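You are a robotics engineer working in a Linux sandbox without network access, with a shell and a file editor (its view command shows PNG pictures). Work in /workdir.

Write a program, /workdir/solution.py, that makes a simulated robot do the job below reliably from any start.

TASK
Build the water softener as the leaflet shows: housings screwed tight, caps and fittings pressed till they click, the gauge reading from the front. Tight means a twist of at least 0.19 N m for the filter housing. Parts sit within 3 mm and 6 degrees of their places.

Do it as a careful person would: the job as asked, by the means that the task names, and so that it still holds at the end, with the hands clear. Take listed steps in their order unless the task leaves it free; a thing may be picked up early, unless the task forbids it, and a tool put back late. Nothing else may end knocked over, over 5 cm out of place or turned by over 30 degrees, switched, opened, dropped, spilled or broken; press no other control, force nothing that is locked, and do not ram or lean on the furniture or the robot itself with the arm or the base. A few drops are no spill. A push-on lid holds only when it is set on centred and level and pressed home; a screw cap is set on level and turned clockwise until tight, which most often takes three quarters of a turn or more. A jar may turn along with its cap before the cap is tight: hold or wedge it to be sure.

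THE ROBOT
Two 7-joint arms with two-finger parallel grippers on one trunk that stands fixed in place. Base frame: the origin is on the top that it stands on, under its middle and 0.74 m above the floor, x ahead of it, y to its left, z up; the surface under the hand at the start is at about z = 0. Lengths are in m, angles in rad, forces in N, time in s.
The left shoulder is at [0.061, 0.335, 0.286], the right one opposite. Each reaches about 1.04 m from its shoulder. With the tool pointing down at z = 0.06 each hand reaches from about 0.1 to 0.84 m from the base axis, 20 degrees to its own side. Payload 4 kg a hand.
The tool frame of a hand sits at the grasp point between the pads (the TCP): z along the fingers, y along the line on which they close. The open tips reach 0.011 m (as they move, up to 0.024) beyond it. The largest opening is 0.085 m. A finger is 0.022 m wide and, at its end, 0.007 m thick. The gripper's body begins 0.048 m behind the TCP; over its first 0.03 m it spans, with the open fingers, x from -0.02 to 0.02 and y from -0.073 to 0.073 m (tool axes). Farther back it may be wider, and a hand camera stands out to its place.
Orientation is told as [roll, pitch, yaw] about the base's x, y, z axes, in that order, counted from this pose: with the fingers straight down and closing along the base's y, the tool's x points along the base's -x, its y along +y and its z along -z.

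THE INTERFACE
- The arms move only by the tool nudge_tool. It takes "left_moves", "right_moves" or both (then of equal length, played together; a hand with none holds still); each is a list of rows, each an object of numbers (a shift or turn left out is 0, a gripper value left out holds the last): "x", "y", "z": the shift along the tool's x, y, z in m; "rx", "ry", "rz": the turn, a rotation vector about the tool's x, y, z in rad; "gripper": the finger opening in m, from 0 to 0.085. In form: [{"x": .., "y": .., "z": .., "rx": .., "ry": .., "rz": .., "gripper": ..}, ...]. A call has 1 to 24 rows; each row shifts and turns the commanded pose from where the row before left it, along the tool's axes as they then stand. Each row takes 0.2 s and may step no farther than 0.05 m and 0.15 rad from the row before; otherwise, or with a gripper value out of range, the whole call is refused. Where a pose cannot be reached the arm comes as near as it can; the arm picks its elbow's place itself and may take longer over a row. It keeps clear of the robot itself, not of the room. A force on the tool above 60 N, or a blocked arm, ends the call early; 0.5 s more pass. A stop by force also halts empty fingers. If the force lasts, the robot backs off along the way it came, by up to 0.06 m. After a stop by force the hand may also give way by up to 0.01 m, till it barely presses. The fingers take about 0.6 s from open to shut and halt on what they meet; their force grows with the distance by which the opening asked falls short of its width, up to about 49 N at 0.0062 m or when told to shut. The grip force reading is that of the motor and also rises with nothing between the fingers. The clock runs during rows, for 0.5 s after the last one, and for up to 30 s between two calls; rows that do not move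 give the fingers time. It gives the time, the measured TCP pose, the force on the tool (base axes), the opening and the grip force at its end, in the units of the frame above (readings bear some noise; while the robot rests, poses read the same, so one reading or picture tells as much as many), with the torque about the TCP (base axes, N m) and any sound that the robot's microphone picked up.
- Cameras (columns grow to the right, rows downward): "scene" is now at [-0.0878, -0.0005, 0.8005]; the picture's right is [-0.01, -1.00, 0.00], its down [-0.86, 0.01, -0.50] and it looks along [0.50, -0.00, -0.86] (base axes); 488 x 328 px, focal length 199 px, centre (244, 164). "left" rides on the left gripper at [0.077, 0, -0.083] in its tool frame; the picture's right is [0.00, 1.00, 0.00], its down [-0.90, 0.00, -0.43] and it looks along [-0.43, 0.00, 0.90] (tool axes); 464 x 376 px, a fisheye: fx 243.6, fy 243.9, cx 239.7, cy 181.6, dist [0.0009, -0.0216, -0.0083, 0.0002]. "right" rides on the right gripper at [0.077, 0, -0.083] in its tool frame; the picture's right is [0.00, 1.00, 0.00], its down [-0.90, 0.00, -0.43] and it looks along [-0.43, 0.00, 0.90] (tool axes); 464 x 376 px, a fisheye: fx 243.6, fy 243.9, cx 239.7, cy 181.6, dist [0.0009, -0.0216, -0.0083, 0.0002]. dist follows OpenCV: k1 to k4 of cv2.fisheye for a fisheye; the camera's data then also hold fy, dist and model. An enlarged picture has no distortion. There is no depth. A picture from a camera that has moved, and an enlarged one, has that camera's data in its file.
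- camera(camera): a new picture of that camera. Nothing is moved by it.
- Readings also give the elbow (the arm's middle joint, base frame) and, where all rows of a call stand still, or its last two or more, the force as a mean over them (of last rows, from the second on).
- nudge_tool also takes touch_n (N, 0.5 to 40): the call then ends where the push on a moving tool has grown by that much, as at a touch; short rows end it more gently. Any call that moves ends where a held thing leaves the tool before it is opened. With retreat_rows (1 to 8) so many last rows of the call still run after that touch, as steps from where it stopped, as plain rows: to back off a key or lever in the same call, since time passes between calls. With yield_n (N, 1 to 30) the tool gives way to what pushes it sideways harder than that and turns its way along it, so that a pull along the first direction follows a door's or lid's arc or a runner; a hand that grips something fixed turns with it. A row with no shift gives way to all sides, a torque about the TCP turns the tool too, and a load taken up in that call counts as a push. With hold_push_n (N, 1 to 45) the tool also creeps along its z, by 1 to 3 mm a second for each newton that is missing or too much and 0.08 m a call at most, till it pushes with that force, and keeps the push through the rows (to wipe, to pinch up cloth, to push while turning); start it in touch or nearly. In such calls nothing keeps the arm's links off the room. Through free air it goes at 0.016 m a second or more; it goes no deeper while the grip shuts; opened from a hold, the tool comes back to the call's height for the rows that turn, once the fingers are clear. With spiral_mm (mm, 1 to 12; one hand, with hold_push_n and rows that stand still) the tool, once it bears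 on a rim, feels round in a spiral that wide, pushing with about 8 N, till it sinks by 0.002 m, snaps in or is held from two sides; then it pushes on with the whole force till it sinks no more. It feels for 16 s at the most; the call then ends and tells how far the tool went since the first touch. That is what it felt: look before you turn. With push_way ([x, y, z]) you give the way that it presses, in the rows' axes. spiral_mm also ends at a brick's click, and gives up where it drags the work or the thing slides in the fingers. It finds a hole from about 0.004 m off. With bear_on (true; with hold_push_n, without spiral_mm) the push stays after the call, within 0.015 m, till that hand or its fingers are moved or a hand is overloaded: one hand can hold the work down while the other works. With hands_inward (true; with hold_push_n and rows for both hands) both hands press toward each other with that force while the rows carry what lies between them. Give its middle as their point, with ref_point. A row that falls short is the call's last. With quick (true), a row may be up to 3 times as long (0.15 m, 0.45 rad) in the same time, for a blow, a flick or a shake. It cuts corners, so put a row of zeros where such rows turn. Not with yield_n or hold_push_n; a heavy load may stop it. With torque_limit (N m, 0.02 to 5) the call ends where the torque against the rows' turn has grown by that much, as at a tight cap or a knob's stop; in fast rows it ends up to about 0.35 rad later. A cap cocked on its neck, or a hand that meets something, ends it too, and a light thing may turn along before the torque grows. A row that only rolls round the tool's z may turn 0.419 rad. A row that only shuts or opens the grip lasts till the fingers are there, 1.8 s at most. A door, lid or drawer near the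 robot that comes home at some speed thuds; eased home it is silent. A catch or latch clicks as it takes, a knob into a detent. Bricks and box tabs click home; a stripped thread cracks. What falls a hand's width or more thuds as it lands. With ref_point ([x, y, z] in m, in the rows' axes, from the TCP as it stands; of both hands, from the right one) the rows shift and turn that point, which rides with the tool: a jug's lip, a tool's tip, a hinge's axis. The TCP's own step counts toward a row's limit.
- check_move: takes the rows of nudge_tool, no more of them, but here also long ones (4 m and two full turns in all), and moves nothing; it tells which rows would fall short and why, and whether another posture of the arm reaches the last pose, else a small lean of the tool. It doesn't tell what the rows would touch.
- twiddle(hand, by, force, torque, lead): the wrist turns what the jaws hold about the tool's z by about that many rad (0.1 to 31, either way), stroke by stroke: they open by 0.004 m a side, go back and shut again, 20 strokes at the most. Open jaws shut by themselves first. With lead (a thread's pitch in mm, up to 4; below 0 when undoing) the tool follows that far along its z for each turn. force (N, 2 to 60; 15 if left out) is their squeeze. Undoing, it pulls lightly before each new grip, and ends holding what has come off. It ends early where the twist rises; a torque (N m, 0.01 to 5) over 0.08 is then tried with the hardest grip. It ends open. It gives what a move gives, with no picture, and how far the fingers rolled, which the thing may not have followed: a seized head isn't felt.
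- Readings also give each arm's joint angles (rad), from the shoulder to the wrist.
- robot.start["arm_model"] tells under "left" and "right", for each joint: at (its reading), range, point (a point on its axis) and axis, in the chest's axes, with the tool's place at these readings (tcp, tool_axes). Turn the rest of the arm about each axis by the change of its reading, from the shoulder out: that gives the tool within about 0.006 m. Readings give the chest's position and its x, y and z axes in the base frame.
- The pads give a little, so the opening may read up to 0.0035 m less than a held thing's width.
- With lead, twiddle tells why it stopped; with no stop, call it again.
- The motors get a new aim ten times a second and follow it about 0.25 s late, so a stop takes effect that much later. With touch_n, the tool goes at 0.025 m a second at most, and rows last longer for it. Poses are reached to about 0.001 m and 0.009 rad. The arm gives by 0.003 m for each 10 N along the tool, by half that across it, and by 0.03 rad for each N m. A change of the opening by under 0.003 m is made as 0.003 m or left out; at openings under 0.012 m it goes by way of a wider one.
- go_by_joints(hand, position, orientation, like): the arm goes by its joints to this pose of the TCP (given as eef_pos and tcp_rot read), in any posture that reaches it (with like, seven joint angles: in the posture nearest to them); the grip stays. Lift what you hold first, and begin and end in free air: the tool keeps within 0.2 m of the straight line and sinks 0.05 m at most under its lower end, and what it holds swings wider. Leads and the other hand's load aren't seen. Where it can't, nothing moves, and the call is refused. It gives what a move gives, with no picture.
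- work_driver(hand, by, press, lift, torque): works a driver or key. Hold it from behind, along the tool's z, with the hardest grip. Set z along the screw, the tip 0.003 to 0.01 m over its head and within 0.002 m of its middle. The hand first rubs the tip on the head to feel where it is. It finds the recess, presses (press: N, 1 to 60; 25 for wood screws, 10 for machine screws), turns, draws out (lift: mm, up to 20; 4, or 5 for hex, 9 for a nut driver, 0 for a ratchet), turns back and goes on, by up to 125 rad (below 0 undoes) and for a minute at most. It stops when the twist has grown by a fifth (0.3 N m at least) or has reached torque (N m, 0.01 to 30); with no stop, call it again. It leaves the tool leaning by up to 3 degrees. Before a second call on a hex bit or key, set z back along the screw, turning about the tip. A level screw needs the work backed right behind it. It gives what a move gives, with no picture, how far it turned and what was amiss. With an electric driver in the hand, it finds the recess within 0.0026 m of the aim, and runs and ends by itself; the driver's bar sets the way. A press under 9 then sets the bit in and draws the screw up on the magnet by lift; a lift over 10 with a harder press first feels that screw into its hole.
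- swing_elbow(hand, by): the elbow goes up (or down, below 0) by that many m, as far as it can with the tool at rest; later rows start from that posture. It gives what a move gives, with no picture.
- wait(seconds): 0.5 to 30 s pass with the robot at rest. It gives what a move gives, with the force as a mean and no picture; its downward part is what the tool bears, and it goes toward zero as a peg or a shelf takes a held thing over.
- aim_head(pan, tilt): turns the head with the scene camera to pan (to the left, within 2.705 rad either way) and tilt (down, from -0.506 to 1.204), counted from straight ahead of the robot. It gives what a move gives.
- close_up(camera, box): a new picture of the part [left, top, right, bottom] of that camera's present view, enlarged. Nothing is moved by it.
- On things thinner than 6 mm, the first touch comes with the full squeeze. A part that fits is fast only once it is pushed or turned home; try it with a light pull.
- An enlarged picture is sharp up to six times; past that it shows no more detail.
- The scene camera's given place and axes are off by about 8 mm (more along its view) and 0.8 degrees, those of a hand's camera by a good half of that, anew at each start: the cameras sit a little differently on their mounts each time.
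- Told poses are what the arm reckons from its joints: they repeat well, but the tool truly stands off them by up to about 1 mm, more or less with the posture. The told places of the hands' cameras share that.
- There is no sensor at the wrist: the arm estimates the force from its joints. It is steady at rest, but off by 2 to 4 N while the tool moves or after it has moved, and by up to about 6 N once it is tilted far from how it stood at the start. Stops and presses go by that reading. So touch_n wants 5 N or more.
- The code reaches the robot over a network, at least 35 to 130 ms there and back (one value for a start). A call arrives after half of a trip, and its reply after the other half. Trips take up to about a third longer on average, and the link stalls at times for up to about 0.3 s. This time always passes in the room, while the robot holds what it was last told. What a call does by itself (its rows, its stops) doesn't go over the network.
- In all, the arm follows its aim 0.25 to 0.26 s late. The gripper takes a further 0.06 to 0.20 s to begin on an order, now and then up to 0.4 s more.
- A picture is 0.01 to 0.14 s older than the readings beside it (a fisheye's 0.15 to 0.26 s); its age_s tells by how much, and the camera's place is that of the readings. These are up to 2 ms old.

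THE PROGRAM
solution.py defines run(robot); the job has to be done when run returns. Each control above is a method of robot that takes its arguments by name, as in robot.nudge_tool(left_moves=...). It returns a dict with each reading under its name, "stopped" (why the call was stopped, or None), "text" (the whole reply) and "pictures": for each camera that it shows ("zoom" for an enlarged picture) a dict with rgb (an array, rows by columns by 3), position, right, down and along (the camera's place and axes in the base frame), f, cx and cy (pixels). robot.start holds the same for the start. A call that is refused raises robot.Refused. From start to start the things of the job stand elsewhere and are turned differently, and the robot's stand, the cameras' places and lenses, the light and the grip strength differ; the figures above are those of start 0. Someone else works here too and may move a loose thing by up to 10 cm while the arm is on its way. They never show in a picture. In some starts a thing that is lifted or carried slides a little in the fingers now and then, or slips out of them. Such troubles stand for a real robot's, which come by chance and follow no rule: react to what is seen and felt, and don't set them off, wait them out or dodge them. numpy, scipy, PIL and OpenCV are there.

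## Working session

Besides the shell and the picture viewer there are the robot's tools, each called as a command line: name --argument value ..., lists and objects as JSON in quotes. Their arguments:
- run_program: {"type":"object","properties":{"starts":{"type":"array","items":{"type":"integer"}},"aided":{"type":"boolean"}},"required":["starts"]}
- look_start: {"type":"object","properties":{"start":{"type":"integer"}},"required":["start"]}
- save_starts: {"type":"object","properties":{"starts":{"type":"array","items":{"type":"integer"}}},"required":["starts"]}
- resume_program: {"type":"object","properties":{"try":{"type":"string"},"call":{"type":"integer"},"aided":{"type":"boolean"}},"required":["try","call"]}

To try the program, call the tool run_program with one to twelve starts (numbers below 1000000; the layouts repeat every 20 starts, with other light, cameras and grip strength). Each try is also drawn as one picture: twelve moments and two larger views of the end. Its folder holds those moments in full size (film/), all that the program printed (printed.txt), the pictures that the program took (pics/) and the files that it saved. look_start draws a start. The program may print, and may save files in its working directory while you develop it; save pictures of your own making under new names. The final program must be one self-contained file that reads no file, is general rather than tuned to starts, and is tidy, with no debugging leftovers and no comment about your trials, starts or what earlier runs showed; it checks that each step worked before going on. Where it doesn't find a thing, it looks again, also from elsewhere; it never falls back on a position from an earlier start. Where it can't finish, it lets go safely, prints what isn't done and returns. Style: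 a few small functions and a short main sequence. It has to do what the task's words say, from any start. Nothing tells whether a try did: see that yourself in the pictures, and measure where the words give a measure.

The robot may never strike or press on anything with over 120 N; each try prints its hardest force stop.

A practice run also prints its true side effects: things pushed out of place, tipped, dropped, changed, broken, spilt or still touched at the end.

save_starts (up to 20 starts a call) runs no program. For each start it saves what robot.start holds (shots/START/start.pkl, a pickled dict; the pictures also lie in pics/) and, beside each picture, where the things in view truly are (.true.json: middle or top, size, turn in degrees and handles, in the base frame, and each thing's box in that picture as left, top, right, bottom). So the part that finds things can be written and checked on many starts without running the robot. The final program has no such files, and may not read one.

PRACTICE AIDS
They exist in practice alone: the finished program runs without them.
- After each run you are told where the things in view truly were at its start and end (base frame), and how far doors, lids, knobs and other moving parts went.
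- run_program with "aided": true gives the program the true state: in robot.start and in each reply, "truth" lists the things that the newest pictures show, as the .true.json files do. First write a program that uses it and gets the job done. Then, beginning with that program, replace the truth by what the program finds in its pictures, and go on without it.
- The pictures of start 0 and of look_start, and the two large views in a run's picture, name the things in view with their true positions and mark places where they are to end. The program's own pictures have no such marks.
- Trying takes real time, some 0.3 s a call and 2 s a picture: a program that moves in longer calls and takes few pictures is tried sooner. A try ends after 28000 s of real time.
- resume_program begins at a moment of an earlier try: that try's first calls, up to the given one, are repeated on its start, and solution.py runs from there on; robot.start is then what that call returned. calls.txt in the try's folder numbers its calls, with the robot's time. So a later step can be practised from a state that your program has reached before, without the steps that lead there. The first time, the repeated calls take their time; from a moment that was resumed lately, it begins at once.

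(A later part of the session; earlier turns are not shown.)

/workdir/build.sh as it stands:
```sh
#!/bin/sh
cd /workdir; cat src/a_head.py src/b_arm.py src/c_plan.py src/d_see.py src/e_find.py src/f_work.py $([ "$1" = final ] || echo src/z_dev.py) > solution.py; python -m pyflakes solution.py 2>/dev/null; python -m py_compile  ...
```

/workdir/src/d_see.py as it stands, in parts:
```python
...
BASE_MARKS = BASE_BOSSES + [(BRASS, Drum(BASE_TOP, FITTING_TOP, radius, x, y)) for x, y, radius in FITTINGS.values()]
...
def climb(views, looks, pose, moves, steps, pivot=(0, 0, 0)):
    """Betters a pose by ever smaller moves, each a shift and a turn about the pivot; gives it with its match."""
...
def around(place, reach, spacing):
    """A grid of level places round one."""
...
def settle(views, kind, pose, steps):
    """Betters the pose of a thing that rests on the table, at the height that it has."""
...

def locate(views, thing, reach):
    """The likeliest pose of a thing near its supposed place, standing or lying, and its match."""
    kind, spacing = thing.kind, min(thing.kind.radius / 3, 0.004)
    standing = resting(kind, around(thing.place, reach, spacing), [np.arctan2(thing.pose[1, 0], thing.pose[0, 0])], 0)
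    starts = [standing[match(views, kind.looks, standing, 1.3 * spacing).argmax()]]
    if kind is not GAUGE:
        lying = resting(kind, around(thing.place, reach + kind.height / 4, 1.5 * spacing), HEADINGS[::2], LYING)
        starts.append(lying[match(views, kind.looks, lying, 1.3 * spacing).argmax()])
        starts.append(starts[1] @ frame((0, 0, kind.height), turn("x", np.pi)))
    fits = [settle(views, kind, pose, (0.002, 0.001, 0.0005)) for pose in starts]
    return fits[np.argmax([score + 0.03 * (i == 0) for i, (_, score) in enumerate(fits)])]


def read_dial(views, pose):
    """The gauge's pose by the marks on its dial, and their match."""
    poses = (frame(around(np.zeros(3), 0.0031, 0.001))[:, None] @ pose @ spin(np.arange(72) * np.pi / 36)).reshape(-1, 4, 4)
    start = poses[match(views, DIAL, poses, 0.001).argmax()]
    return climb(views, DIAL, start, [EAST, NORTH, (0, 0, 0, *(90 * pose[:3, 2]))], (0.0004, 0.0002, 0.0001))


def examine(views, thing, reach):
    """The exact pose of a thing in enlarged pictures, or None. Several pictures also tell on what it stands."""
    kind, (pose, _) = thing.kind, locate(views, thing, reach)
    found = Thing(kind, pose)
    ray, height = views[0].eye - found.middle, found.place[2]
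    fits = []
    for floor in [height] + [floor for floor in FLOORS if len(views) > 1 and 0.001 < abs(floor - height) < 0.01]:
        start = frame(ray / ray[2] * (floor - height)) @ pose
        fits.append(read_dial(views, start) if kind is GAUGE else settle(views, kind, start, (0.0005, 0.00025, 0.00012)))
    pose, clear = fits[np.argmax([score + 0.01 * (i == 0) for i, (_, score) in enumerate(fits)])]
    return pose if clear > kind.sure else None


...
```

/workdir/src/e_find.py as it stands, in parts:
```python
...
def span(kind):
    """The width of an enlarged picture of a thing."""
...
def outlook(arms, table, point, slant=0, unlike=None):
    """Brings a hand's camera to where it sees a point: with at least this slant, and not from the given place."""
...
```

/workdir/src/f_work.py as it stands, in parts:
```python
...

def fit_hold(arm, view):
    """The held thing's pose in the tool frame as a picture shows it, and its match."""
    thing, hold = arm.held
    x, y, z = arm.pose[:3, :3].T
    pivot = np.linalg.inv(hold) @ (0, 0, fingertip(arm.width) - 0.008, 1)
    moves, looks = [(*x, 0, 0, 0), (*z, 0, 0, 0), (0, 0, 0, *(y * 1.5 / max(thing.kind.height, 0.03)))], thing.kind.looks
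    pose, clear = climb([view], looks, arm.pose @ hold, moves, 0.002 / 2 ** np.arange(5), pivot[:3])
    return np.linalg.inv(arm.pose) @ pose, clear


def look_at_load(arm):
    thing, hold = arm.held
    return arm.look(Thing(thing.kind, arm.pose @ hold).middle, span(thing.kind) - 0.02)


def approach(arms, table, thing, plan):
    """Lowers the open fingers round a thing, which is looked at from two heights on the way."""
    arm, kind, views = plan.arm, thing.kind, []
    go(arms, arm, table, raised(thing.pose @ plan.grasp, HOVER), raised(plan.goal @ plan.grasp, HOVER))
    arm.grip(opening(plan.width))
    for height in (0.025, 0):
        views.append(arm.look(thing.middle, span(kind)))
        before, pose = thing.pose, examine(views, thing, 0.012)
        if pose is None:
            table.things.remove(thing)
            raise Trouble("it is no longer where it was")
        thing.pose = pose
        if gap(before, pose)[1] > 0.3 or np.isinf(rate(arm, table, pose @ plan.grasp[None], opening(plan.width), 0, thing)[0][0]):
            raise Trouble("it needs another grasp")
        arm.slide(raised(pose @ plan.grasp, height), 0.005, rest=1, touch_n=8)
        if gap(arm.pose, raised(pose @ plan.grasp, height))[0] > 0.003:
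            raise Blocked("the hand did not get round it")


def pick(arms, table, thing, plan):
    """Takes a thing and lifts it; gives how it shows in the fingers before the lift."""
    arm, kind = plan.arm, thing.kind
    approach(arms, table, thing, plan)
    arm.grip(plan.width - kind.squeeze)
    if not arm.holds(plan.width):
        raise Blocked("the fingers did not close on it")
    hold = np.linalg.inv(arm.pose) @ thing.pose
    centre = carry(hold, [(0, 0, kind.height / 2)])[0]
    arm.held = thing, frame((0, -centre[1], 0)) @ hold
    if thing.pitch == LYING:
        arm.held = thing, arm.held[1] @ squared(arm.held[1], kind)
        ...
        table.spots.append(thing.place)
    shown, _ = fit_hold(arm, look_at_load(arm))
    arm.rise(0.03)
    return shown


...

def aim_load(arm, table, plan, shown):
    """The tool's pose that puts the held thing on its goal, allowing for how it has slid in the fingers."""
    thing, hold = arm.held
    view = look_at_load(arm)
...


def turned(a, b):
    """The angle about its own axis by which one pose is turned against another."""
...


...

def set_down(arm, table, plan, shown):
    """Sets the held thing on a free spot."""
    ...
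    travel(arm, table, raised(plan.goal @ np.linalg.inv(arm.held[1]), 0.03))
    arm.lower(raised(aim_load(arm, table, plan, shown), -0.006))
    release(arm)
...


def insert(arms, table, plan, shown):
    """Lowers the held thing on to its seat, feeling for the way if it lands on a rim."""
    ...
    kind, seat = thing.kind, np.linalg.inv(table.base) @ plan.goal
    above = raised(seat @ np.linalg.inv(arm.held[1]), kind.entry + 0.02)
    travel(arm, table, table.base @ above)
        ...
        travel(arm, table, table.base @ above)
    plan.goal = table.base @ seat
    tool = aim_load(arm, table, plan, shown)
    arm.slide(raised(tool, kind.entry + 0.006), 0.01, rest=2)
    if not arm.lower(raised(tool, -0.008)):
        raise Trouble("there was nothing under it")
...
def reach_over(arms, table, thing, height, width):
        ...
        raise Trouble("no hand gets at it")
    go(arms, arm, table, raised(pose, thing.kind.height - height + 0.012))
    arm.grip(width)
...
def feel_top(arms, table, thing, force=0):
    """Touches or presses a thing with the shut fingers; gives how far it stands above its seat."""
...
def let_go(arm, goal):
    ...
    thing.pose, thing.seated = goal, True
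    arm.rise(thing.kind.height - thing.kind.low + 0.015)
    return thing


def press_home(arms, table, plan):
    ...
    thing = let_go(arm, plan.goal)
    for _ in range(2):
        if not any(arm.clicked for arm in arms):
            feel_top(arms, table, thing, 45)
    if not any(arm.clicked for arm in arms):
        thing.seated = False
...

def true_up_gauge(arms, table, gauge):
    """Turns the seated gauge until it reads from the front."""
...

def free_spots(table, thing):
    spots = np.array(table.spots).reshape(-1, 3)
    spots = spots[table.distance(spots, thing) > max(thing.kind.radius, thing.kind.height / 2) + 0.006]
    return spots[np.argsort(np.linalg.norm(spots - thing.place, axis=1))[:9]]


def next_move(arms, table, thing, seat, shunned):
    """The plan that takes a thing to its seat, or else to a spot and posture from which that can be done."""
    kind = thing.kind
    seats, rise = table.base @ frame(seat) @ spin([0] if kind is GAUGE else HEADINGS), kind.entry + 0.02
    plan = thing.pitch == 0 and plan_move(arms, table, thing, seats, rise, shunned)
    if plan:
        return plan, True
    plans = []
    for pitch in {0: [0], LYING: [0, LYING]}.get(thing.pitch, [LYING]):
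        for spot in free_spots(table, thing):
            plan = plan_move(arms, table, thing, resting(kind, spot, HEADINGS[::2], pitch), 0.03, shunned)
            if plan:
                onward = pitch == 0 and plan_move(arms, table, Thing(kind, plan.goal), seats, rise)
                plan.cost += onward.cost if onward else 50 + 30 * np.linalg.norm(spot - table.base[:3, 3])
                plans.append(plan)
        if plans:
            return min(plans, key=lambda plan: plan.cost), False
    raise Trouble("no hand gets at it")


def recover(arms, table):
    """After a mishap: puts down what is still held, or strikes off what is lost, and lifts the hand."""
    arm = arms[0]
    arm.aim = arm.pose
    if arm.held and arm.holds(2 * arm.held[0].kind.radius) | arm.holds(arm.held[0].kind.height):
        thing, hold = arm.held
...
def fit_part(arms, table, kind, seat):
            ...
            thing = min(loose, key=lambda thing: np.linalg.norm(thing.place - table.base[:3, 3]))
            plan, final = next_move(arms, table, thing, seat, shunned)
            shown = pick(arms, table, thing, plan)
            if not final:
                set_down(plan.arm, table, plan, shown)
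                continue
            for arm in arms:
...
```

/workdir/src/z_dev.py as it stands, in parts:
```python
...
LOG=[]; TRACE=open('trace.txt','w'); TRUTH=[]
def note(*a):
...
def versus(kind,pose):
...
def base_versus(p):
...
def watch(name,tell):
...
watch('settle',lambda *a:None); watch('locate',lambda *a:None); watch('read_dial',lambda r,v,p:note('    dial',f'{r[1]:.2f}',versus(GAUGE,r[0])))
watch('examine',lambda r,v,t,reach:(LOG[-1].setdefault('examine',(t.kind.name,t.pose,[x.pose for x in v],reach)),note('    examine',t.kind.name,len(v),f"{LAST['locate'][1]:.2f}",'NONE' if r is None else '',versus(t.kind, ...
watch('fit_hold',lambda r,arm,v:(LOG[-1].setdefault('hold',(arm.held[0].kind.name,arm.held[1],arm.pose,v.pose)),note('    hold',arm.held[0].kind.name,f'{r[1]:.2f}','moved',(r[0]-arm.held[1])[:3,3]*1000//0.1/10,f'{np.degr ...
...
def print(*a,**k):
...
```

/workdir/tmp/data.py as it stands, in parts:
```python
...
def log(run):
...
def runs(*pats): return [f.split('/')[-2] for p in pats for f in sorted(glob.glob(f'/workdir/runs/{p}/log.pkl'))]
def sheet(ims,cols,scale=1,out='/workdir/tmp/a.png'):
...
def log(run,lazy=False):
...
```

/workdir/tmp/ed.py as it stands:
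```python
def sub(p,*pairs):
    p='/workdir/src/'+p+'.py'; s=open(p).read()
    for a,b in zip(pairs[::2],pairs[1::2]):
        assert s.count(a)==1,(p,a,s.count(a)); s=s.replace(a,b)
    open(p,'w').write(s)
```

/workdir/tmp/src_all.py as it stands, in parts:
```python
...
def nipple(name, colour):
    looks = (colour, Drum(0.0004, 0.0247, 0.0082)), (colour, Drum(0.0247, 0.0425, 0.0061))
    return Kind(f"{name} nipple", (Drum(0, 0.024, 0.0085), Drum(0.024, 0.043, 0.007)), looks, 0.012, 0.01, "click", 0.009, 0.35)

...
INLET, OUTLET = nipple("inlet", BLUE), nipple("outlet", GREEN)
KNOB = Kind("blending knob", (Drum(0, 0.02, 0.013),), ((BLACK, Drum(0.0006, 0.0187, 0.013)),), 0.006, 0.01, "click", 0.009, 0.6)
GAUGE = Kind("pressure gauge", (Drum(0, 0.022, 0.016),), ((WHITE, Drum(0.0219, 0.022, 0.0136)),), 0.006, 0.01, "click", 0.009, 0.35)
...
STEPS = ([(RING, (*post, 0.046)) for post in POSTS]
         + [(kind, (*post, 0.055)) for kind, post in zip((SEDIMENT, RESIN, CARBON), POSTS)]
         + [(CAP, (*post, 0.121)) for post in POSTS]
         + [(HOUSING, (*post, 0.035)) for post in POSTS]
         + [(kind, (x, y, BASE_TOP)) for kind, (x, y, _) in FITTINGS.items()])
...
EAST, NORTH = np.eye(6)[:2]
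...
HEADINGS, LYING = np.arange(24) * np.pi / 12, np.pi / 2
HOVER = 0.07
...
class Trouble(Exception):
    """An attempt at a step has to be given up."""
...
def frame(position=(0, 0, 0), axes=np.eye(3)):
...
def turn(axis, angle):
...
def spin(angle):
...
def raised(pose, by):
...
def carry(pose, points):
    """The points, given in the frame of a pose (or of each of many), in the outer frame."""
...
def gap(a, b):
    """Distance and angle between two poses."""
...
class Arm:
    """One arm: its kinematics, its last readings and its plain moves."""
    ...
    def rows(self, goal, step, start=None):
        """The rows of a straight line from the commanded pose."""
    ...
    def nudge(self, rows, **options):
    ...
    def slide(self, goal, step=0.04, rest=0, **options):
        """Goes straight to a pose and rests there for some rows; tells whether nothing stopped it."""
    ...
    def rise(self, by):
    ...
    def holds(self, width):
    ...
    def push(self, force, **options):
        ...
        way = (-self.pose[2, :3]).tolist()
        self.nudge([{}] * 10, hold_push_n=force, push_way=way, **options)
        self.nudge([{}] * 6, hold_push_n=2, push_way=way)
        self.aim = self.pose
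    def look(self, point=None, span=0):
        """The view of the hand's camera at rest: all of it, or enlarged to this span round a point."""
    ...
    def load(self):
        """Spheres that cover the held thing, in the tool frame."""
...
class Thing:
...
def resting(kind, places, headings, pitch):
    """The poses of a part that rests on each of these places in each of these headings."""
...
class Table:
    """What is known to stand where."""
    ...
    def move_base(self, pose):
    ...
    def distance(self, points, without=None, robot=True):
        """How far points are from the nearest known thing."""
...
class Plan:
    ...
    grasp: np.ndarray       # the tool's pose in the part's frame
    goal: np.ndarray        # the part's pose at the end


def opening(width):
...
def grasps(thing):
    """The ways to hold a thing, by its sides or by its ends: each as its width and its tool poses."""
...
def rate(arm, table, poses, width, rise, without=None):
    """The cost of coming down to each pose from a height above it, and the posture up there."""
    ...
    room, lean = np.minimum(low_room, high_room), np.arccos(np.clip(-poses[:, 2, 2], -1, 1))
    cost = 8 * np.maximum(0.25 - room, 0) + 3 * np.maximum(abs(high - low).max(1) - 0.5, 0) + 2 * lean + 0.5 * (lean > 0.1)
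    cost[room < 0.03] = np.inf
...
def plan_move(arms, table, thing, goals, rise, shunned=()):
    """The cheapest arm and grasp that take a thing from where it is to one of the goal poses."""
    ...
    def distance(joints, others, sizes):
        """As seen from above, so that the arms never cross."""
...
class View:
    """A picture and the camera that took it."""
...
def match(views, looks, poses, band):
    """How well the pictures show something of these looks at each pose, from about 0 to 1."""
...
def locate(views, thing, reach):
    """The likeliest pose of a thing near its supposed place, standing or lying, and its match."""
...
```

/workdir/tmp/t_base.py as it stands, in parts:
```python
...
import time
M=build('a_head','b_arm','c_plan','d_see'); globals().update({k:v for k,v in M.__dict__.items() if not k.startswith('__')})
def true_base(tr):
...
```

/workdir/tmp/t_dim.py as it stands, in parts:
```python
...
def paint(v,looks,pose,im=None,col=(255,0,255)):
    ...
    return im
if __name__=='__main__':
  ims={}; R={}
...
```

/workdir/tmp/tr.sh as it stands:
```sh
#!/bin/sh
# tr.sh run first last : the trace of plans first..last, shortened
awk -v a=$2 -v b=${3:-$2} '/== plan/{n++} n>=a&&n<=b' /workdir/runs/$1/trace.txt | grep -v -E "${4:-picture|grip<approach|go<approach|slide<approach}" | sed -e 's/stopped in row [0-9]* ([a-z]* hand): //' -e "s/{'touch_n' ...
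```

```bash
cd /workdir/tmp; ./tr.sh 021_start1 9 9 | tail -9;  ./tr.sh 021_start1 15 16 'picture|grip<approach'; ./tr.sh 021_start1 18 18 | tail -14; ./tr.sh 021_start1 23 23 | tail -18; grep -n "STOP" ../runs/021_start1/trace.txt | grep -v -E "touch|sank|twist" | cut -c1-260; grep fit_base ../runs/021_start1/trace.txt | cut -c1-90 | awk 'NR%2'
```

```text
317 476.7 L push<insert {'hold_push_n': 2} [0.3645,0.1513,0.1491] [-0.002,-0.283,1.019] F [-0.3,-0.1,2.5] w 0.024 39.1 
PRINT cartridge cap: it did not go on to its seat
318 477.7 L slide<rise<recover [0.3639,0.1515,0.1754] [0.0,-0.281,1.019] F [0.2,0.3,-1.2] w 0.024 38.7 
319 480.7 L swing<travel<go<recover [0.3263,0.4158,0.1754] [-0.004,-0.266,2.355] F [0.2,0.7,-1.6] w 0.024 39.5 
320 482.2 L slide<travel<go<recover [0.3253,0.415,0.0552] [-0.003,-0.267,2.361] F [0.3,1.0,-0.8] w 0.024 39.1 
321 485.3 L slide<lower<recover [0.3263,0.4148,0.031] [-0.003,-0.265,2.361] F [-0.5,0.9,0.5] w 0.024 38.8 STOP touch 
322 486.3 L grip<release<recover [0.3263,0.4148,0.031] [-0.003,-0.265,2.361] F [-0.7,1.1,0.1] w 0.0376 0.1 
323 487.3 L grip<recover [0.3263,0.4148,0.0309] [-0.003,-0.265,2.361] F [-0.6,1.2,0.2] w 0.0495 0.1 
324 488.7 L slide<rise<recover [0.3258,0.4145,0.0911] [-0.003,-0.265,2.361] F [0.2,0.8,-1.1] w 0.0499 0.0 
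== plan inlet nipple right aside cost 15.6 width 0.017 lean 0.30 1.27 [0.3266 0.4901 0.004 ] cpu 29
493 950.5 L swing<travel<make_room<go [0.1997,0.5731,0.2996] [0.001,-0.002,-2.096] F [2.1,0.5,-0.7] w 0.0381 0.0 
494 955.5 R swing<travel<go<approach [0.1602,-0.0081,0.1819] [0.0,-0.3,-1.082] F [-1.7,0.2,-0.9] w 0.0 32.0 
495 956.7 R slide<travel<go<approach [0.1602,-0.0083,0.102] [0.0,-0.302,-1.082] F [-2.8,0.2,0.0] w 0.0 31.6 
 examine inlet nipple 1 0.46 [ 0.1558 -0.0012 0.0255] tilt 0 | err -5.2 8.8 16.5 true tilt 90
PRINT inlet nipple: it needs another grasp
499 960.2 R grip<recover [0.1603,-0.0079,0.1019] [0.0,-0.3,-1.082] F [-2.6,0.1,0.0] w 0.0429 0.1 
500 961.4 R slide<rise<recover [0.1601,-0.0082,0.1621] [0.002,-0.298,-1.082] F [-1.4,1.1,-1.0] w 0.0429 0.0 
== plan inlet nipple right final cost 2.1 width 0.017 lean 0.00 0.00 [0.2998 0.2715 0.034 ] cpu 30
501 963.9 R swing<travel<go<approach [0.1563,-0.0015,0.1104] [-0.002,0.002,-0.786] F [-1.6,0.4,0.0] w 0.0429 0.0 
 examine inlet nipple 1 0.56 [ 0.1612 -0.0109 0.0125] tilt 90 | err 0.2 -0.9 3.5 true tilt 90
PRINT inlet nipple: it needs another grasp
505 967.3 R grip<recover [0.1563,-0.0015,0.1103] [-0.002,0.0,-0.786] F [-1.6,0.4,0.0] w 0.0429 0.0 
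506 968.6 R slide<rise<recover [0.1558,-0.0012,0.1698] [0.0,0.002,-0.786] F [-2.0,0.1,-2.3] w 0.0429 0.1 
551 1044.2 L slide<lower<insert [0.3007,0.2714,0.0707] [-0.002,-0.002,-0.552] F [2.3,0.5,0.2] w 0.0167 41.1 STOP touch 
552 1046.7 L push<press_home {'hold_push_n': 45} [0.3015,0.2713,0.0672] [-0.001,-0.01,-0.553] F [-1.0,2.2,42.6] w 0.0167 40.6 
553 1048.5 L push<press_home {'hold_push_n': 2} [0.3012,0.2712,0.0676] [-0.002,-0.007,-0.554] F [3.1,-0.4,2.2] w 0.0167 40.8 
554 1050.1 L grip<release<let_go<press_home [0.3012,0.2712,0.0676] [-0.002,-0.007,-0.554] F [0.9,1.6,-0.9] w 0.0304 0.0 
555 1051.3 L slide<rise<let_go<press_home [0.2999,0.2716,0.1122] [-0.002,0.003,-0.552] F [0.6,0.7,0.5] w 0.0304 0.1 
556 1052.0 L slide<travel<go<reach_over [0.3004,0.2716,0.1309] [-0.002,0.003,-0.553] F [0.9,0.6,-0.6] w 0.0304 0.0 
557 1053.0 L swing<travel<go<reach_over [0.3,0.2711,0.1326] [-0.002,0.005,-0.553] F [1.0,0.0,-0.6] w 0.0304 0.0 
558 1053.8 L slide<travel<go<reach_over [0.2996,0.272,0.1129] [-0.002,0.005,-0.553] F [0.4,-0.5,0.3] w 0.0304 0.1 
559 1055.0 L grip<reach_over<feel_top<press_home [0.2996,0.2719,0.1128] [0.004,-0.002,-0.552] F [0.3,-0.3,0.2] w 0.0 32.0 
560 1057.0 L slide<lower<feel_top<press_home [0.2999,0.2714,0.1021] [0.004,-0.002,-0.552] F [1.1,0.4,1.0] w 0.0 31.9 STOP touch 
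561 1059.6 L push<feel_top<press_home {'hold_push_n': 45} [0.301,0.271,0.1006] [0.0,-0.005,-0.551] F [-5.1,0.1,45.1] w 0.0 33.8 {'heard': 'snap'}
562 1061.4 L push<feel_top<press_home {'hold_push_n': 2} [0.2999,0.2719,0.1011] [0.0,0.001,-0.552] F [0.9,0.8,-0.2] w 0.0 32.2 
563 1062.3 L slide<rise<feel_top<press_home [0.3003,0.272,0.1207] [0.0,0.0,-0.552] F [1.7,1.9,-1.4] w 0.0 31.5 
 proud 0.4
 examine outlet nipple 1 0.57 [0.3265 0.4915 0.0255] tilt 0 | err -0.5 -0.5 -0.5 true tilt 0
 examine outlet nipple 2 0.58 [0.3264 0.4915 0.0255] tilt 0 | err -0.6 -0.5 -0.5 true tilt 0
633 1176.4 L grip<pick [0.3267,0.4915,0.0395] [-0.007,0.002,-2.883] F [0.7,0.1,0.1] w 0.0167 33.7 
 hold outlet nipple 0.39 moved [ 0. 0. -2.] 16.0 fit [0.332 0.493 0.0267] tilt 16 | err 5.0 1.0 0.7 true tilt 0 PRIOR err -0.7 -0.5 -0.5 true tilt 0
636 1178.6 L slide<rise<pick [0.3262,0.4913,0.0699] [-0.007,0.002,-2.883] F [1.4,1.1,-1.2] w 0.0167 33.0 
637 1180.2 L slide<travel<insert [0.3268,0.4917,0.2107] [-0.007,0.002,-2.883] F [1.1,0.2,-0.2] w 0.0167 33.0 
638 1185.2 L swing<travel<insert [0.2919,0.0415,0.209] [-0.006,0.002,0.487] F [1.5,0.7,0.2] w 0.0167 33.5 
639 1186.4 L slide<travel<insert [0.2923,0.0422,0.0981] [-0.006,0.002,0.487] F [0.7,0.9,0.3] w 0.0167 32.9 
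 fit_base 0.25 off 2.2 mm 0.5 [0.3402 0.1532] -92.3 | true [0.34,0.154] -92.0
 hold outlet nipple 0.37 moved [-1.8 -0.1 1.5] 14.7 fit [0.2892 0.0404 0.0822] tilt 15 | err -2.8 -1.6 -1.8 true tilt 0 PRIOR err 0.5 0.2 0.4 true tilt 0
644 1190.1 L slide<insert [0.29,0.0398,0.0879] [-0.009,-0.019,0.489] F [1.2,1.5,-0.7] w 0.0167 33.2 
645 1192.1 L slide<lower<insert [0.2905,0.0405,0.0775] [-0.009,-0.019,0.489] F [0.8,2.3,0.0] w 0.0167 33.1 STOP touch 
646 1195.8 L push<insert {'hold_push_n': 12,'spiral_mm': 4} [0.2917,0.0412,0.0708] [-0.01,-0.021,0.49] F [1.3,2.0,-1.1] w 0.0167 33.1 STOP it sank and bears again,or is held from two sides {'the left 
647 1197.6 L push<insert {'hold_push_n': 2} [0.292,0.041,0.0707] [-0.01,-0.021,0.49] F [1.0,2.1,1.4] w 0.0167 33.1 
648 1200.2 L push<press_home {'hold_push_n': 45} [0.2925,0.0414,0.0672] [-0.004,-0.021,0.49] F [-5.2,9.2,44.2] w 0.0167 33.7 {'heard': 'snap'}
649 1202.0 L push<press_home {'hold_push_n': 2} [0.2925,0.0415,0.0672] [-0.005,-0.019,0.49] F [0.3,1.1,1.8] w 0.0167 33.5 
650 1202.9 L grip<release<let_go<press_home [0.2919,0.0409,0.0658] [-0.014,-0.018,0.491] F [1.1,1.4,-2.3] w 0.0304 0.1 
651 1204.2 L slide<rise<let_go<press_home [0.2926,0.0403,0.1122] [-0.011,-0.021,0.49] F [1.4,-0.1,-0.9] w 0.0304 0.1 
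804:768 1404.9 R slide<insert  [0.3016, 0.1215, 0.11] [0.077, 0.632, -0.005] F [-10.2, 2.8, 2.4] w 0.026 39.1 STOP stopped in row 8 (right hand): the force on the tool passed its limit at 72 N (the readings are from after the stop) {'stops so far': '1, the har
    fit_base 0.53 off 1.0 mm 0.0 [0.3434 0.15  ] -90.1 | true [0.345, 0.15] -90.0
    fit_base 0.47 off 1.4 mm 0.5 [0.3454 0.149 ] -90.6 | true [0.345, 0.15] -90.0
    fit_base 0.42 off 1.0 mm 0.0 [0.3392 0.1562] -91.8 | true [0.34, 0.155] -92.0
    fit_base 0.47 off 0.0 mm 0.0 [0.3392 0.1552] -91.8 | true [0.34, 0.155] -92.0
    fit_base 0.50 off 0.0 mm 0.0 [0.3392 0.1552] -91.8 | true [0.34, 0.155] -92.0
    fit_base 0.50 off 0.0 mm 0.0 [0.3392 0.1552] -91.8 | true [0.34, 0.155] -92.0
    fit_base 0.54 off 0.0 mm 0.0 [0.3392 0.1552] -91.8 | true [0.34, 0.155] -92.0
    fit_base 0.27 off 2.2 mm 0.0 [0.3382 0.1572] -91.8 | true [0.34, 0.154] -92.0
    fit_base 0.30 off 0.0 mm 0.5 [0.3392 0.1552] -92.3 | true [0.34, 0.154] -92.0
    fit_base 0.29 off 3.2 mm 1.0 [0.3402 0.1522] -92.8 | true [0.342, 0.154] -91.0
```

```bash
cd /workdir/tmp; sed -i "s/M=build('a_head','b_arm','c_plan','d_see')/M=build('a_head','b_arm','c_plan','d_see','e_find','f_work')/" t_base.py
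cat > dbg2.py <<'E'
from t_base import *
import types
KINDS={k.name:k for k,_ in STEPS}
r=types.SimpleNamespace(start=pickle.load(open('/workdir/shots/2/start.pkl','rb'))); arms=[Arm(r,'right'),Arm(r,'left')]
tb=Table(); tb.base=frame((0.433,-0.192,0),turn('z',np.radians(-175)))
tb.spots=[np.array([*p,0.004]) for p in [(0.177,-0.014),(0.269,0.078),(0.124,0.039),(0.216,0.131),(0.071,0.092),(0.163,0.184),(0.221,0.03),(0.685,-0.311),(0.168,0.083),(0.754,-0.373),(0.115,0.136),(0.773,-0.266)]]
tb.things=[Thing(k,tb.base@frame(s),True) for k,s in STEPS[:12]]+[Thing(GAUGE,frame((0.684,-0.445,0.004))),Thing(KNOB,frame((0.7465,-0.467,0.004)))]
th=Thing(INLET,resting(INLET,(0.687,-0.311,0.004),[0.0],LYING)[0]); tb.things.append(th)
for h in HEADINGS[::2]:
    th.pose=resting(INLET,(0.687,-0.311,0.004),[h],LYING)[0]; w,P=grasps(th)[0]
    c,_=rate(arms[0],tb,P,opening(w),HOVER,th); lean=np.arccos(np.clip(-P[:,2,2],-1,1))
    ps=[plan_move(arms,tb,th,resting(INLET,s,HEADINGS[::2],0),0.03) for s in free_spots(tb,th)]
    print(round(h,2),np.isfinite(c).sum(),len(c),[round(float(p.cost)) if p else None for p in ps])
E
python dbg2.py; cat > t_ex.py <<'E'
from t_base import *
from t_dim import paint
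KINDS={k.name:k for k,_ in STEPS}
def replay(L,i):
    n,pose,poses,reach=L[i]['examine']; V=[]
    for l,p in zip(L[i+1-len(poses):i+1],poses): v=View(load(l)); v.pose=p; V.append(v)
    return V,Thing(KINDS[n],pose),reach
if __name__=='__main__':
    L=log('021_start1',True); ims=[]
    E=[l for l in L if 'examine' in l and 'approach' in l['who'] and ('nipple' in l['examine'][0] or 'knob' in l['examine'][0])]
    for l in E[:1]+E[6:7]+E[-10:]:
        V,th,reach=replay(L,l['i']); p,s=locate(V,th,reach); im=paint(V[-1],th.kind.looks,p); im=paint(V[-1],th.kind.looks,th.pose,im,(0,255,0)); cv2.putText(im,f"{l['i']} {s:.2f}",(5,30),0,1,(255,255,0),2); ims.append(im)
    sheet(ims,6,0.5)
E
python t_ex.py
```

```text
0.0 8 26 [None, None, None, None, None, None, None, None, None]
0.52 17 26 [None, 11, None, 11, None, None, 12, None, 12]
1.05 18 26 [11, 10, None, 9, None, None, 9, None, 10]
1.57 19 26 [9, 9, 9, 8, 8, 8, 8, 8, 8]
2.09 20 26 [8, 7, 8, 7, 8, 8, 7, 7, 8]
2.62 11 26 [9, 8, None, 8, None, None, 8, None, 8]
3.14 8 26 [7, 7, 7, 7, 7, 7, 7, 7, 7]
3.67 15 26 [7, 8, 8, 8, 8, 7, 8, 8, 8]
4.19 16 26 [8, 7, 8, 8, 7, 7, 8, 8, 7]
4.71 18 26 [8, 7, 8, 8, 7, 7, 8, 8, 7]
5.24 18 26 [10, 8, None, 10, None, None, 10, None, 11]
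5.76 11 26 [None, 10, None, 12, None, None, 11, None, 12]
```

View /workdir/tmp/a.png

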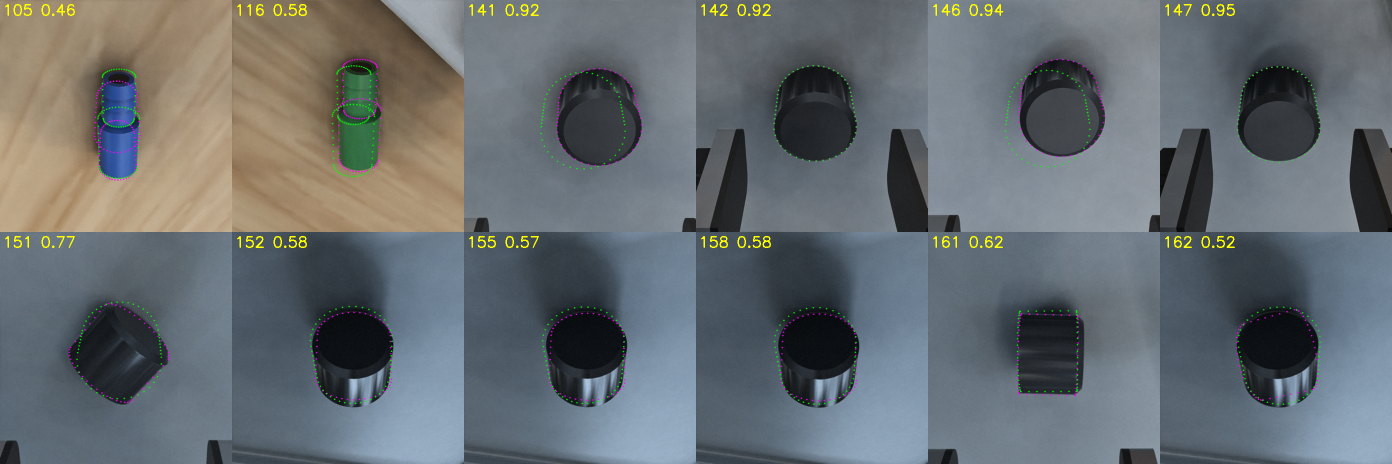

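```bash
cd /workdir/tmp; cat > t_sag.py <<'E'
from t_base import *
KINDS={k.name:k for k,_ in STEPS}; R={}
for r in runs(*sys.argv[1:]):
    L=log(r,True); ref=None
    for l in L:
        if 'hold' not in l: continue
        n,hold,T,vp=l['hold']; k=KINDS[n]; v=View(load(l)); v.pose=vp
        d=np.arange(-0.006,0.016,0.0002); sc=match([v],k.looks,T@frame(np.outer(d,(0,0,1)))@hold,0.0007); x=d[sc.argmax()]*1000
        if 'aim' not in l['who']: ref=x,sc.max(); continue
        R.setdefault(n,[]).append(f'{ref[0]:.1f}/{x-ref[0]:.1f}({ref[1]:.1f},{sc.max():.1f})'.replace('0.','.'))
for n,v in R.items(): print(n,' '.join(v[:14]))
E
python t_sag.py '021_*'; python -c "
from data import *
L=log('021_start1',True)+log('021_start22',True)
H=[(L[i-1],l) for i,l in enumerate(L) if 'hold' in l and 'insert' in l['who']]; seen={}
for w,l in H: seen.setdefault((l['hold'][0].split()[-1]+l['hold'][0][:3]),w)
sheet([load(l)['rgb'] for l in seen.values()],5,0.6)"
```

```text
sealing ring -.4/-.6(.7,.9) -.0/-.2(.7,.6) -.0/-2.6(.7,.7) -.0/.6(.7,.6) -.0/1.8(.7,.7) .4/-1.6(.8,.6) -.0/-.4(.6,.6) .4/-1.8(.8,.6) -.0/-.6(.7,.6) .4/.6(.8,.7) -1.2/-.6(.5,.9) -1.2/-.2(.6,.8) -.6/-.6(.7,.8)
sediment cartridge .4/.4(.5,.3) .6/6.6(.5,.3) 1.2/13.8(.3,.3) -.2/-2.0(.3,.2) -1.8/-3.6(.4,.3) .4/.8(.6,.2) -1.6/-4.4(.5,.3) -5.2/7.6(.5,.2) -.6/-.8(.2,.2) -.4/16.2(.4,.2)
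resin cartridge -.0/1.0(.7,.7) .4/-.8(.7,.8) .2/.6(.7,.7)
carbon cartridge -.4/.8(.7,.8) -.2/-1.0(.8,.8) .6/-.8(.8,.9)
cartridge cap .4/-.6(.6,.6) .2/-.2(.7,.5) .4/-.8(.7,.5) -.0/.2(.7,.5) -.0/.2(.7,.7) .2/-1.2(.7,.6) -.6/.6(.7,.7) -.8/.4(.7,.7) -1.2/-.4(.7,.7) -.8/.2(.6,.7) -.8/.2(.6,.7) -.2/-.6(.7,.7) -1.0/.0(.6,.7) -.4/-.8(.7,.7)
filter housing -2.4/-.8(.7,.7) 1.6/1.2(.7,.7) -1.4/-2.2(.6,.6) -1.8/-.8(.6,.4) -3.2/.2(.5,.3) -1.2/-2.6(.6,.4)
inlet nipple -.6/1.0(.6,.5) -.2/-.6(.4,.4) -.4/1.0(.5,.6) -.8/.4(.5,.5) -.6/1.6(.5,.5) -.6/.2(.5,.5) -.4/.2(.5,.5) -.6/-.2(.5,.5) -.2/1.0(.5,.4) -.2/.4(.5,.4) -.6/-.2(.5,.5) -.4/.4(.5,.5)
outlet nipple .8/-.6(.5,.5) -.2/1.4(.6,.5) -.4/1.4(.4,.3)
blending knob -.2/.8(.8,.5) .4/-.4(.8,.5) .2/-.4(.8,.6) .2/.2(.6,.5)
```

View /workdir/tmp/a.png

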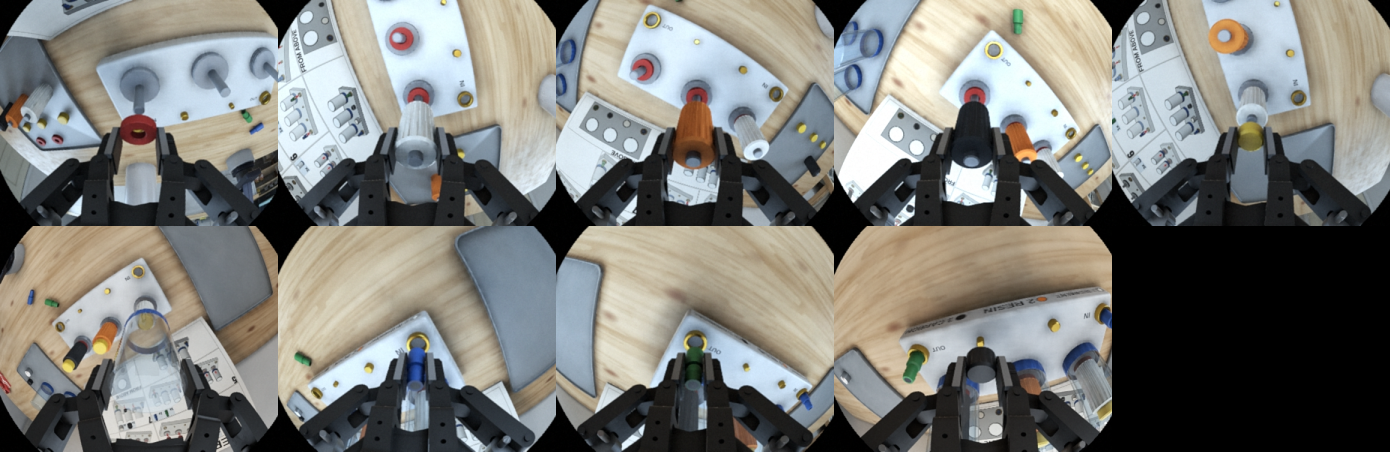

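```bash
cd /workdir/tmp; python - <<'E'
from ed import sub
import re
sub('a_head','looks, 0.012, 0.01, "click", 0.009, 0.35)','looks, 0.015, 0.01, "click", 0.009, 0.35)')
sub('b_arm','''        self.nudge([{}] * 10, hold_push_n=force, push_way=way, **options)
''','''        self.nudge([{}] * 10, hold_push_n=min(force, 45), push_way=way, **options)
        if force > 45 and not self.clicked:
            self.nudge(self.rows(raised(self.aim, -0.012), 0.001), touch_n=force - 45)
''')
sub('c_plan','+ 2 * lean + 0.5 * (lean > 0.1)','+ lean + 1.5 * lean ** 2 + 0.5 * (lean > 0.1)')
s=open('../src/d_see.py').read(); i=s.index('def locate('); j=s.index('def read_dial(')
s=s[:i]+'''def locate(views, thing, reach):
    """The likeliest pose of a thing near its supposed one, standing or lying, and its match."""
    kind, spacing = thing.kind, min(thing.kind.radius / 3, 0.004)
    starts = [frame(around(np.zeros(3), reach, spacing)) @ thing.pose]
    if thing.pitch:
        starts.append(resting(kind, around(thing.place, reach, spacing), [0], 0))
    if kind is not GAUGE:
        places = around(thing.place, reach + kind.height / 4, 1.5 * spacing)
        starts += [resting(kind, places, headings, LYING) for headings in (HEADINGS[::4], HEADINGS[2::4])]
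    starts = [poses[match(views, kind.looks, poses, 1.3 * spacing).argmax()] for poses in starts]
    starts += [pose @ frame((0, 0, kind.height), turn("x", np.pi)) for pose in starts if Thing(kind, pose).pitch == LYING]
    fits = [settle(views, kind, pose, (0.002, 0.001, 0.0005)) for pose in starts]
    return fits[np.argmax([score + 0.03 * (i == 0) for i, (_, score) in enumerate(fits)])]


'''+s[j:]
s=s.replace('def examine(views, thing, reach):','def examine(views, thing, reach, trust=1):').replace('return pose if clear > kind.sure else None','return pose if clear * trust > kind.sure else None')
s=s.replace('''"""The exact pose of a thing in enlarged pictures, or None. Several pictures also tell on what it stands."""''','''"""The exact pose of a thing in enlarged pictures, or None. Several pictures also tell on what it stands.
    A thing that is expected there is taken on more trust."""''')
open('../src/d_see.py','w').write(s)

s=open('../src/e_find.py').read()
s+='''def sight_seat(arm, table, seat):
    """Corrects the base's place by a close look at the boss, socket or pin of a seat."""
    colour, mark = min(BASE_MARKS, key=lambda look: np.hypot(look[1].x - seat[0, 3], look[1].y - seat[1, 3]))
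    view = arm.look(carry(table.base, [(mark.x, mark.y, mark.top)])[0], 2 * mark.radius + 0.03)
    poses = frame(around(np.zeros(3), 0.0051, 0.001)) @ table.base
    start = poses[match([view], [(colour, mark)], poses, 0.0012).argmax()]
    pose, clear = climb([view], [(colour, mark)], start, [EAST, NORTH], (0.0005, 0.00025, 0.00012))
    if clear > 0.3:
        table.move_base(pose)
    return clear


'''
open('../src/e_find.py','w').write(s)

s=open('../src/f_work.py').read()
i=s.index('def fit_hold('); j=s.index('def look_at_load('); s=s[:i]+s[j:]
i=s.index('def aim_load('); j=s.index('def turned('); s=s[:i]+'''def aim_load(arm, plan):
    """The tool's pose that puts the held thing on its goal. The gauge's dial is read once more for it."""
    thing, hold = arm.held
    if not arm.holds(plan.width):
        raise Trouble("it slipped out of the fingers")
    view = look_at_load(arm)
    if thing.kind is GAUGE:
        pose, clear = read_dial([view], arm.pose @ hold)
        hold = hold @ spin(turned(arm.pose @ hold, pose) * (clear > GAUGE.sure))
    arm.held = thing, hold
    return plan.goal @ np.linalg.inv(hold)


'''+s[j:]
i=s.index('def free_spots('); j=s.index('def recover('); s=s[:i]+'''def free_spots(table, thing):
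    """The spots on which there is room for a thing, the nearest first."""
    spots = np.array(table.spots).reshape(-1, 3)
    spots = spots[table.distance(spots, thing) > max(thing.kind.radius, thing.kind.height / 2) + 0.006]
    return spots[np.argsort(np.linalg.norm(spots - thing.place, axis=1))]


def next_move(arms, table, thing, seat, shunned=(), moves=3):
    """The first of at most so many moves that take a thing to its seat, by way of standing or lying on a spot."""
    kind, spots = thing.kind, free_spots(table, thing)
    seats = table.base @ frame(seat) @ spin([0] if kind is GAUGE else HEADINGS)
    plan = thing.pitch == 0 and plan_move(arms, table, thing, seats, kind.entry + 0.03, shunned)
    if plan:
        plan.final = True
        return plan
    standing = [resting(kind, spot, HEADINGS[::2], 0) for spot in spots[:13 if moves == 3 else 3]]
    lying = resting(kind, spots[:3], HEADINGS[::4], LYING)[:, None]
    for choices, left in ((standing, 1), (lying, 2))[:moves - 1]:
        plans = []
        for goals in choices if thing.pitch <= LYING or left == 2 else ():
            plan = plan_move(arms, table, thing, goals, 0.03, shunned)
            onward = plan and next_move(arms, table, Thing(kind, plan.goal), seat, (), left)
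            if onward:
                plan.cost += onward.cost
                plans.append(plan)
        if plans:
            return min(plans, key=lambda plan: plan.cost)
    return None


'''+s[j:]
open('../src/f_work.py','w').write(s)
sub('c_plan','''    goal: np.ndarray        # the part's pose at the end
''','''    goal: np.ndarray        # the part's pose at the end
    final: bool = False     # the goal is its seat
''')
sub('f_work','examine(views, thing, 0.012)','examine(views, thing, 0.012, 1.4)',
'''    """Takes a thing and lifts it; gives how it shows in the fingers before the lift."""''','''    """Takes a thing and lifts it."""''',
'''    shown, _ = fit_hold(arm, look_at_load(arm))
    arm.rise(0.03)
    return shown
''','''    look_at_load(arm)
    arm.rise(0.03)
''',
'def set_down(arm, table, plan, shown):','def set_down(arm, table, plan):','aim_load(arm, table, plan, shown), -0.006','aim_load(arm, plan), -0.006',
'def insert(arms, table, plan, shown):','def insert(arms, table, plan):',
'np.linalg.inv(arm.held[1]), kind.entry + 0.02)','np.linalg.inv(arm.held[1]), kind.entry + 0.03)',
'''    plan.goal = table.base @ seat
    tool = aim_load(arm, table, plan, shown)
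    arm.slide(raised(tool, kind.entry + 0.006), 0.01, rest=2)
''','''    sight_seat(arm, table, seat)
    plan.goal = table.base @ seat
    tool = aim_load(arm, plan)
    arm.slide(raised(tool, kind.entry + 0.012), 0.01, rest=2)
''',
'thing.kind.height - height + 0.012))','thing.kind.height - height + 0.02))',
'thing.kind.height - thing.kind.low + 0.015)','thing.kind.height - thing.kind.low + 0.02)',
'''    for _ in range(2):
        if not any(arm.clicked for arm in arms):
            feel_top(arms, table, thing, 45)
''','''    for _ in range(2):
        if not any(arm.clicked for arm in arms):
            feel_top(arms, table, thing, 54)
''',
'''def true_up_gauge(''','''def check_seated(arms, table, thing):
    """Makes sure by the camera, if need be from a second place, that a thing stands on its seat."""
    arm, eye = arms[0], None
    for _ in range(3):
        view = (arm if eye is None else outlook(arms, table, thing.middle, 0.3, eye)).look(thing.middle, span(thing.kind))
        pose, eye = examine([view], thing, 0.008, 1.7), view.eye
        if pose is not None and pose[2, 2] > 0.9 and gap(pose, thing.pose)[0] < 0.004:
            return
    table.things.remove(thing)
    raise Trouble("it is not on its seat")


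def true_up_gauge(''',
'''            plan, final = next_move(arms, table, thing, seat, shunned)
            shown = pick(arms, table, thing, plan)
            if not final:
                set_down(plan.arm, table, plan, shown)
''','''            plan = next_move(arms, table, thing, seat, shunned)
            if not plan:
                raise Trouble("no hand gets at it")
            pick(arms, table, thing, plan)
            if not plan.final:
                set_down(plan.arm, table, plan)
''','insert(arms, table, plan, shown)','insert(arms, table, plan)',
'''            return thing
        except''','''            check_seated(arms, table, thing)
            return thing
        except''')
s=open('../src/z_dev.py').read()
s=re.sub(r"watch\('fit_hold'.*\n","watch('look_at_load',lambda v,arm:(LOG[-1].setdefault('hold',(arm.held[0].kind.name,arm.held[1],arm.pose,v.pose)),note('    hold',arm.held[0].kind.name,versus(arm.held[0].kind,arm.pose@arm.held[1]))))\n"
 "_sight=sight_seat\ndef sight_seat(arm,tb,seat):\n    b=tb.base; c=_sight(arm,tb,seat); LOG[-1]['seat']=(b,seat,arm.pose,arm.mount); note('    seat',f'{c:.2f} shift',((tb.base-b)[:3,3]@arm.pose[:3,:3]*1000).round(1),base_versus(tb.base))\n",s)
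s=s.replace("lambda r,v,t,reach:","lambda r,v,t,reach,trust=1:")
s=re.sub(r"watch\('next_move'.*\n","""def lean(p): return round(float(np.arccos(np.clip(-p[2,2],-1,1))),2)
def planned(r,arms,tb,th,seat,shunned=(),moves=3):
    if moves<3: return
    LOG[-1]['plan']=dict(base=tb.base,spots=list(tb.spots),things=[(t.kind.name,t.pose,t.seated) for t in tb.things],thing=tb.things.index(th),seat=seat,shunned=list(shunned),arms=[(a.side,a.joints,a.aim,a.width) for a in arms])
    note('== plan',th.kind.name,*((r.arm.side,'final' if r.final else 'aside',f'cost {r.cost:.1f} width {r.width} lean',lean(th.pose@r.grasp),lean(r.goal@r.grasp),r.goal[:3,3]) if r else ('NONE',)),f'cpu {time.process_time():.0f}')
watch('next_move',planned)
""",s)
open('../src/z_dev.py','w').write(s)
E
cd ..; ./build.sh; cd tmp; python t_ex.py; cat >> dbg2.py <<'E'
th.pose=resting(INLET,(0.687,-0.311,0.004),[0],LYING)[0]; t0=time.time(); p=next_move(arms,tb,th,STEPS[12][1]); print(p.cost,p.width,p.goal,time.time()-t0)
E
python dbg2.py | tail -5; python - <<'E'
from t_ex import *
L=log('021_start1',True)
for i in (105,116,151,152,161):
    V,th,reach=replay(L,i); p,s=locate(V,th,reach); print(i,round(s,2),Thing(th.kind,p).pitch,gap(p,th.pose))
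E
```

```text
5.76 11 26 [None, 11, None, 13, None, None, 12, None, 13, 13, 12, None]
13.127342867752843 0.017 [[-0.   -0.87 -0.5   0.76]
 [ 0.   -0.5   0.87 -0.39]
 [-1.    0.    0.    0.01]
 [ 0.    0.    0.    1.  ]] 3.8070926666259766
105 0.46 1.5707963267948966 (np.float64(0.004921607686744465), 0.0)
116 0.59 1.5707963267948966 (np.float64(0.003515837184954834), 0.0)
151 0.77 1.5707963267948966 (np.float64(0.016016869775892992), 1.6126074650432793)
152 0.88 1.5707963267948966 (np.float64(0.0026925824035671205), 1.4553565952809965e-17)
161 0.6 1.5707963267948966 (np.float64(0.0020810503267438257), 0.05000000000000004)
```

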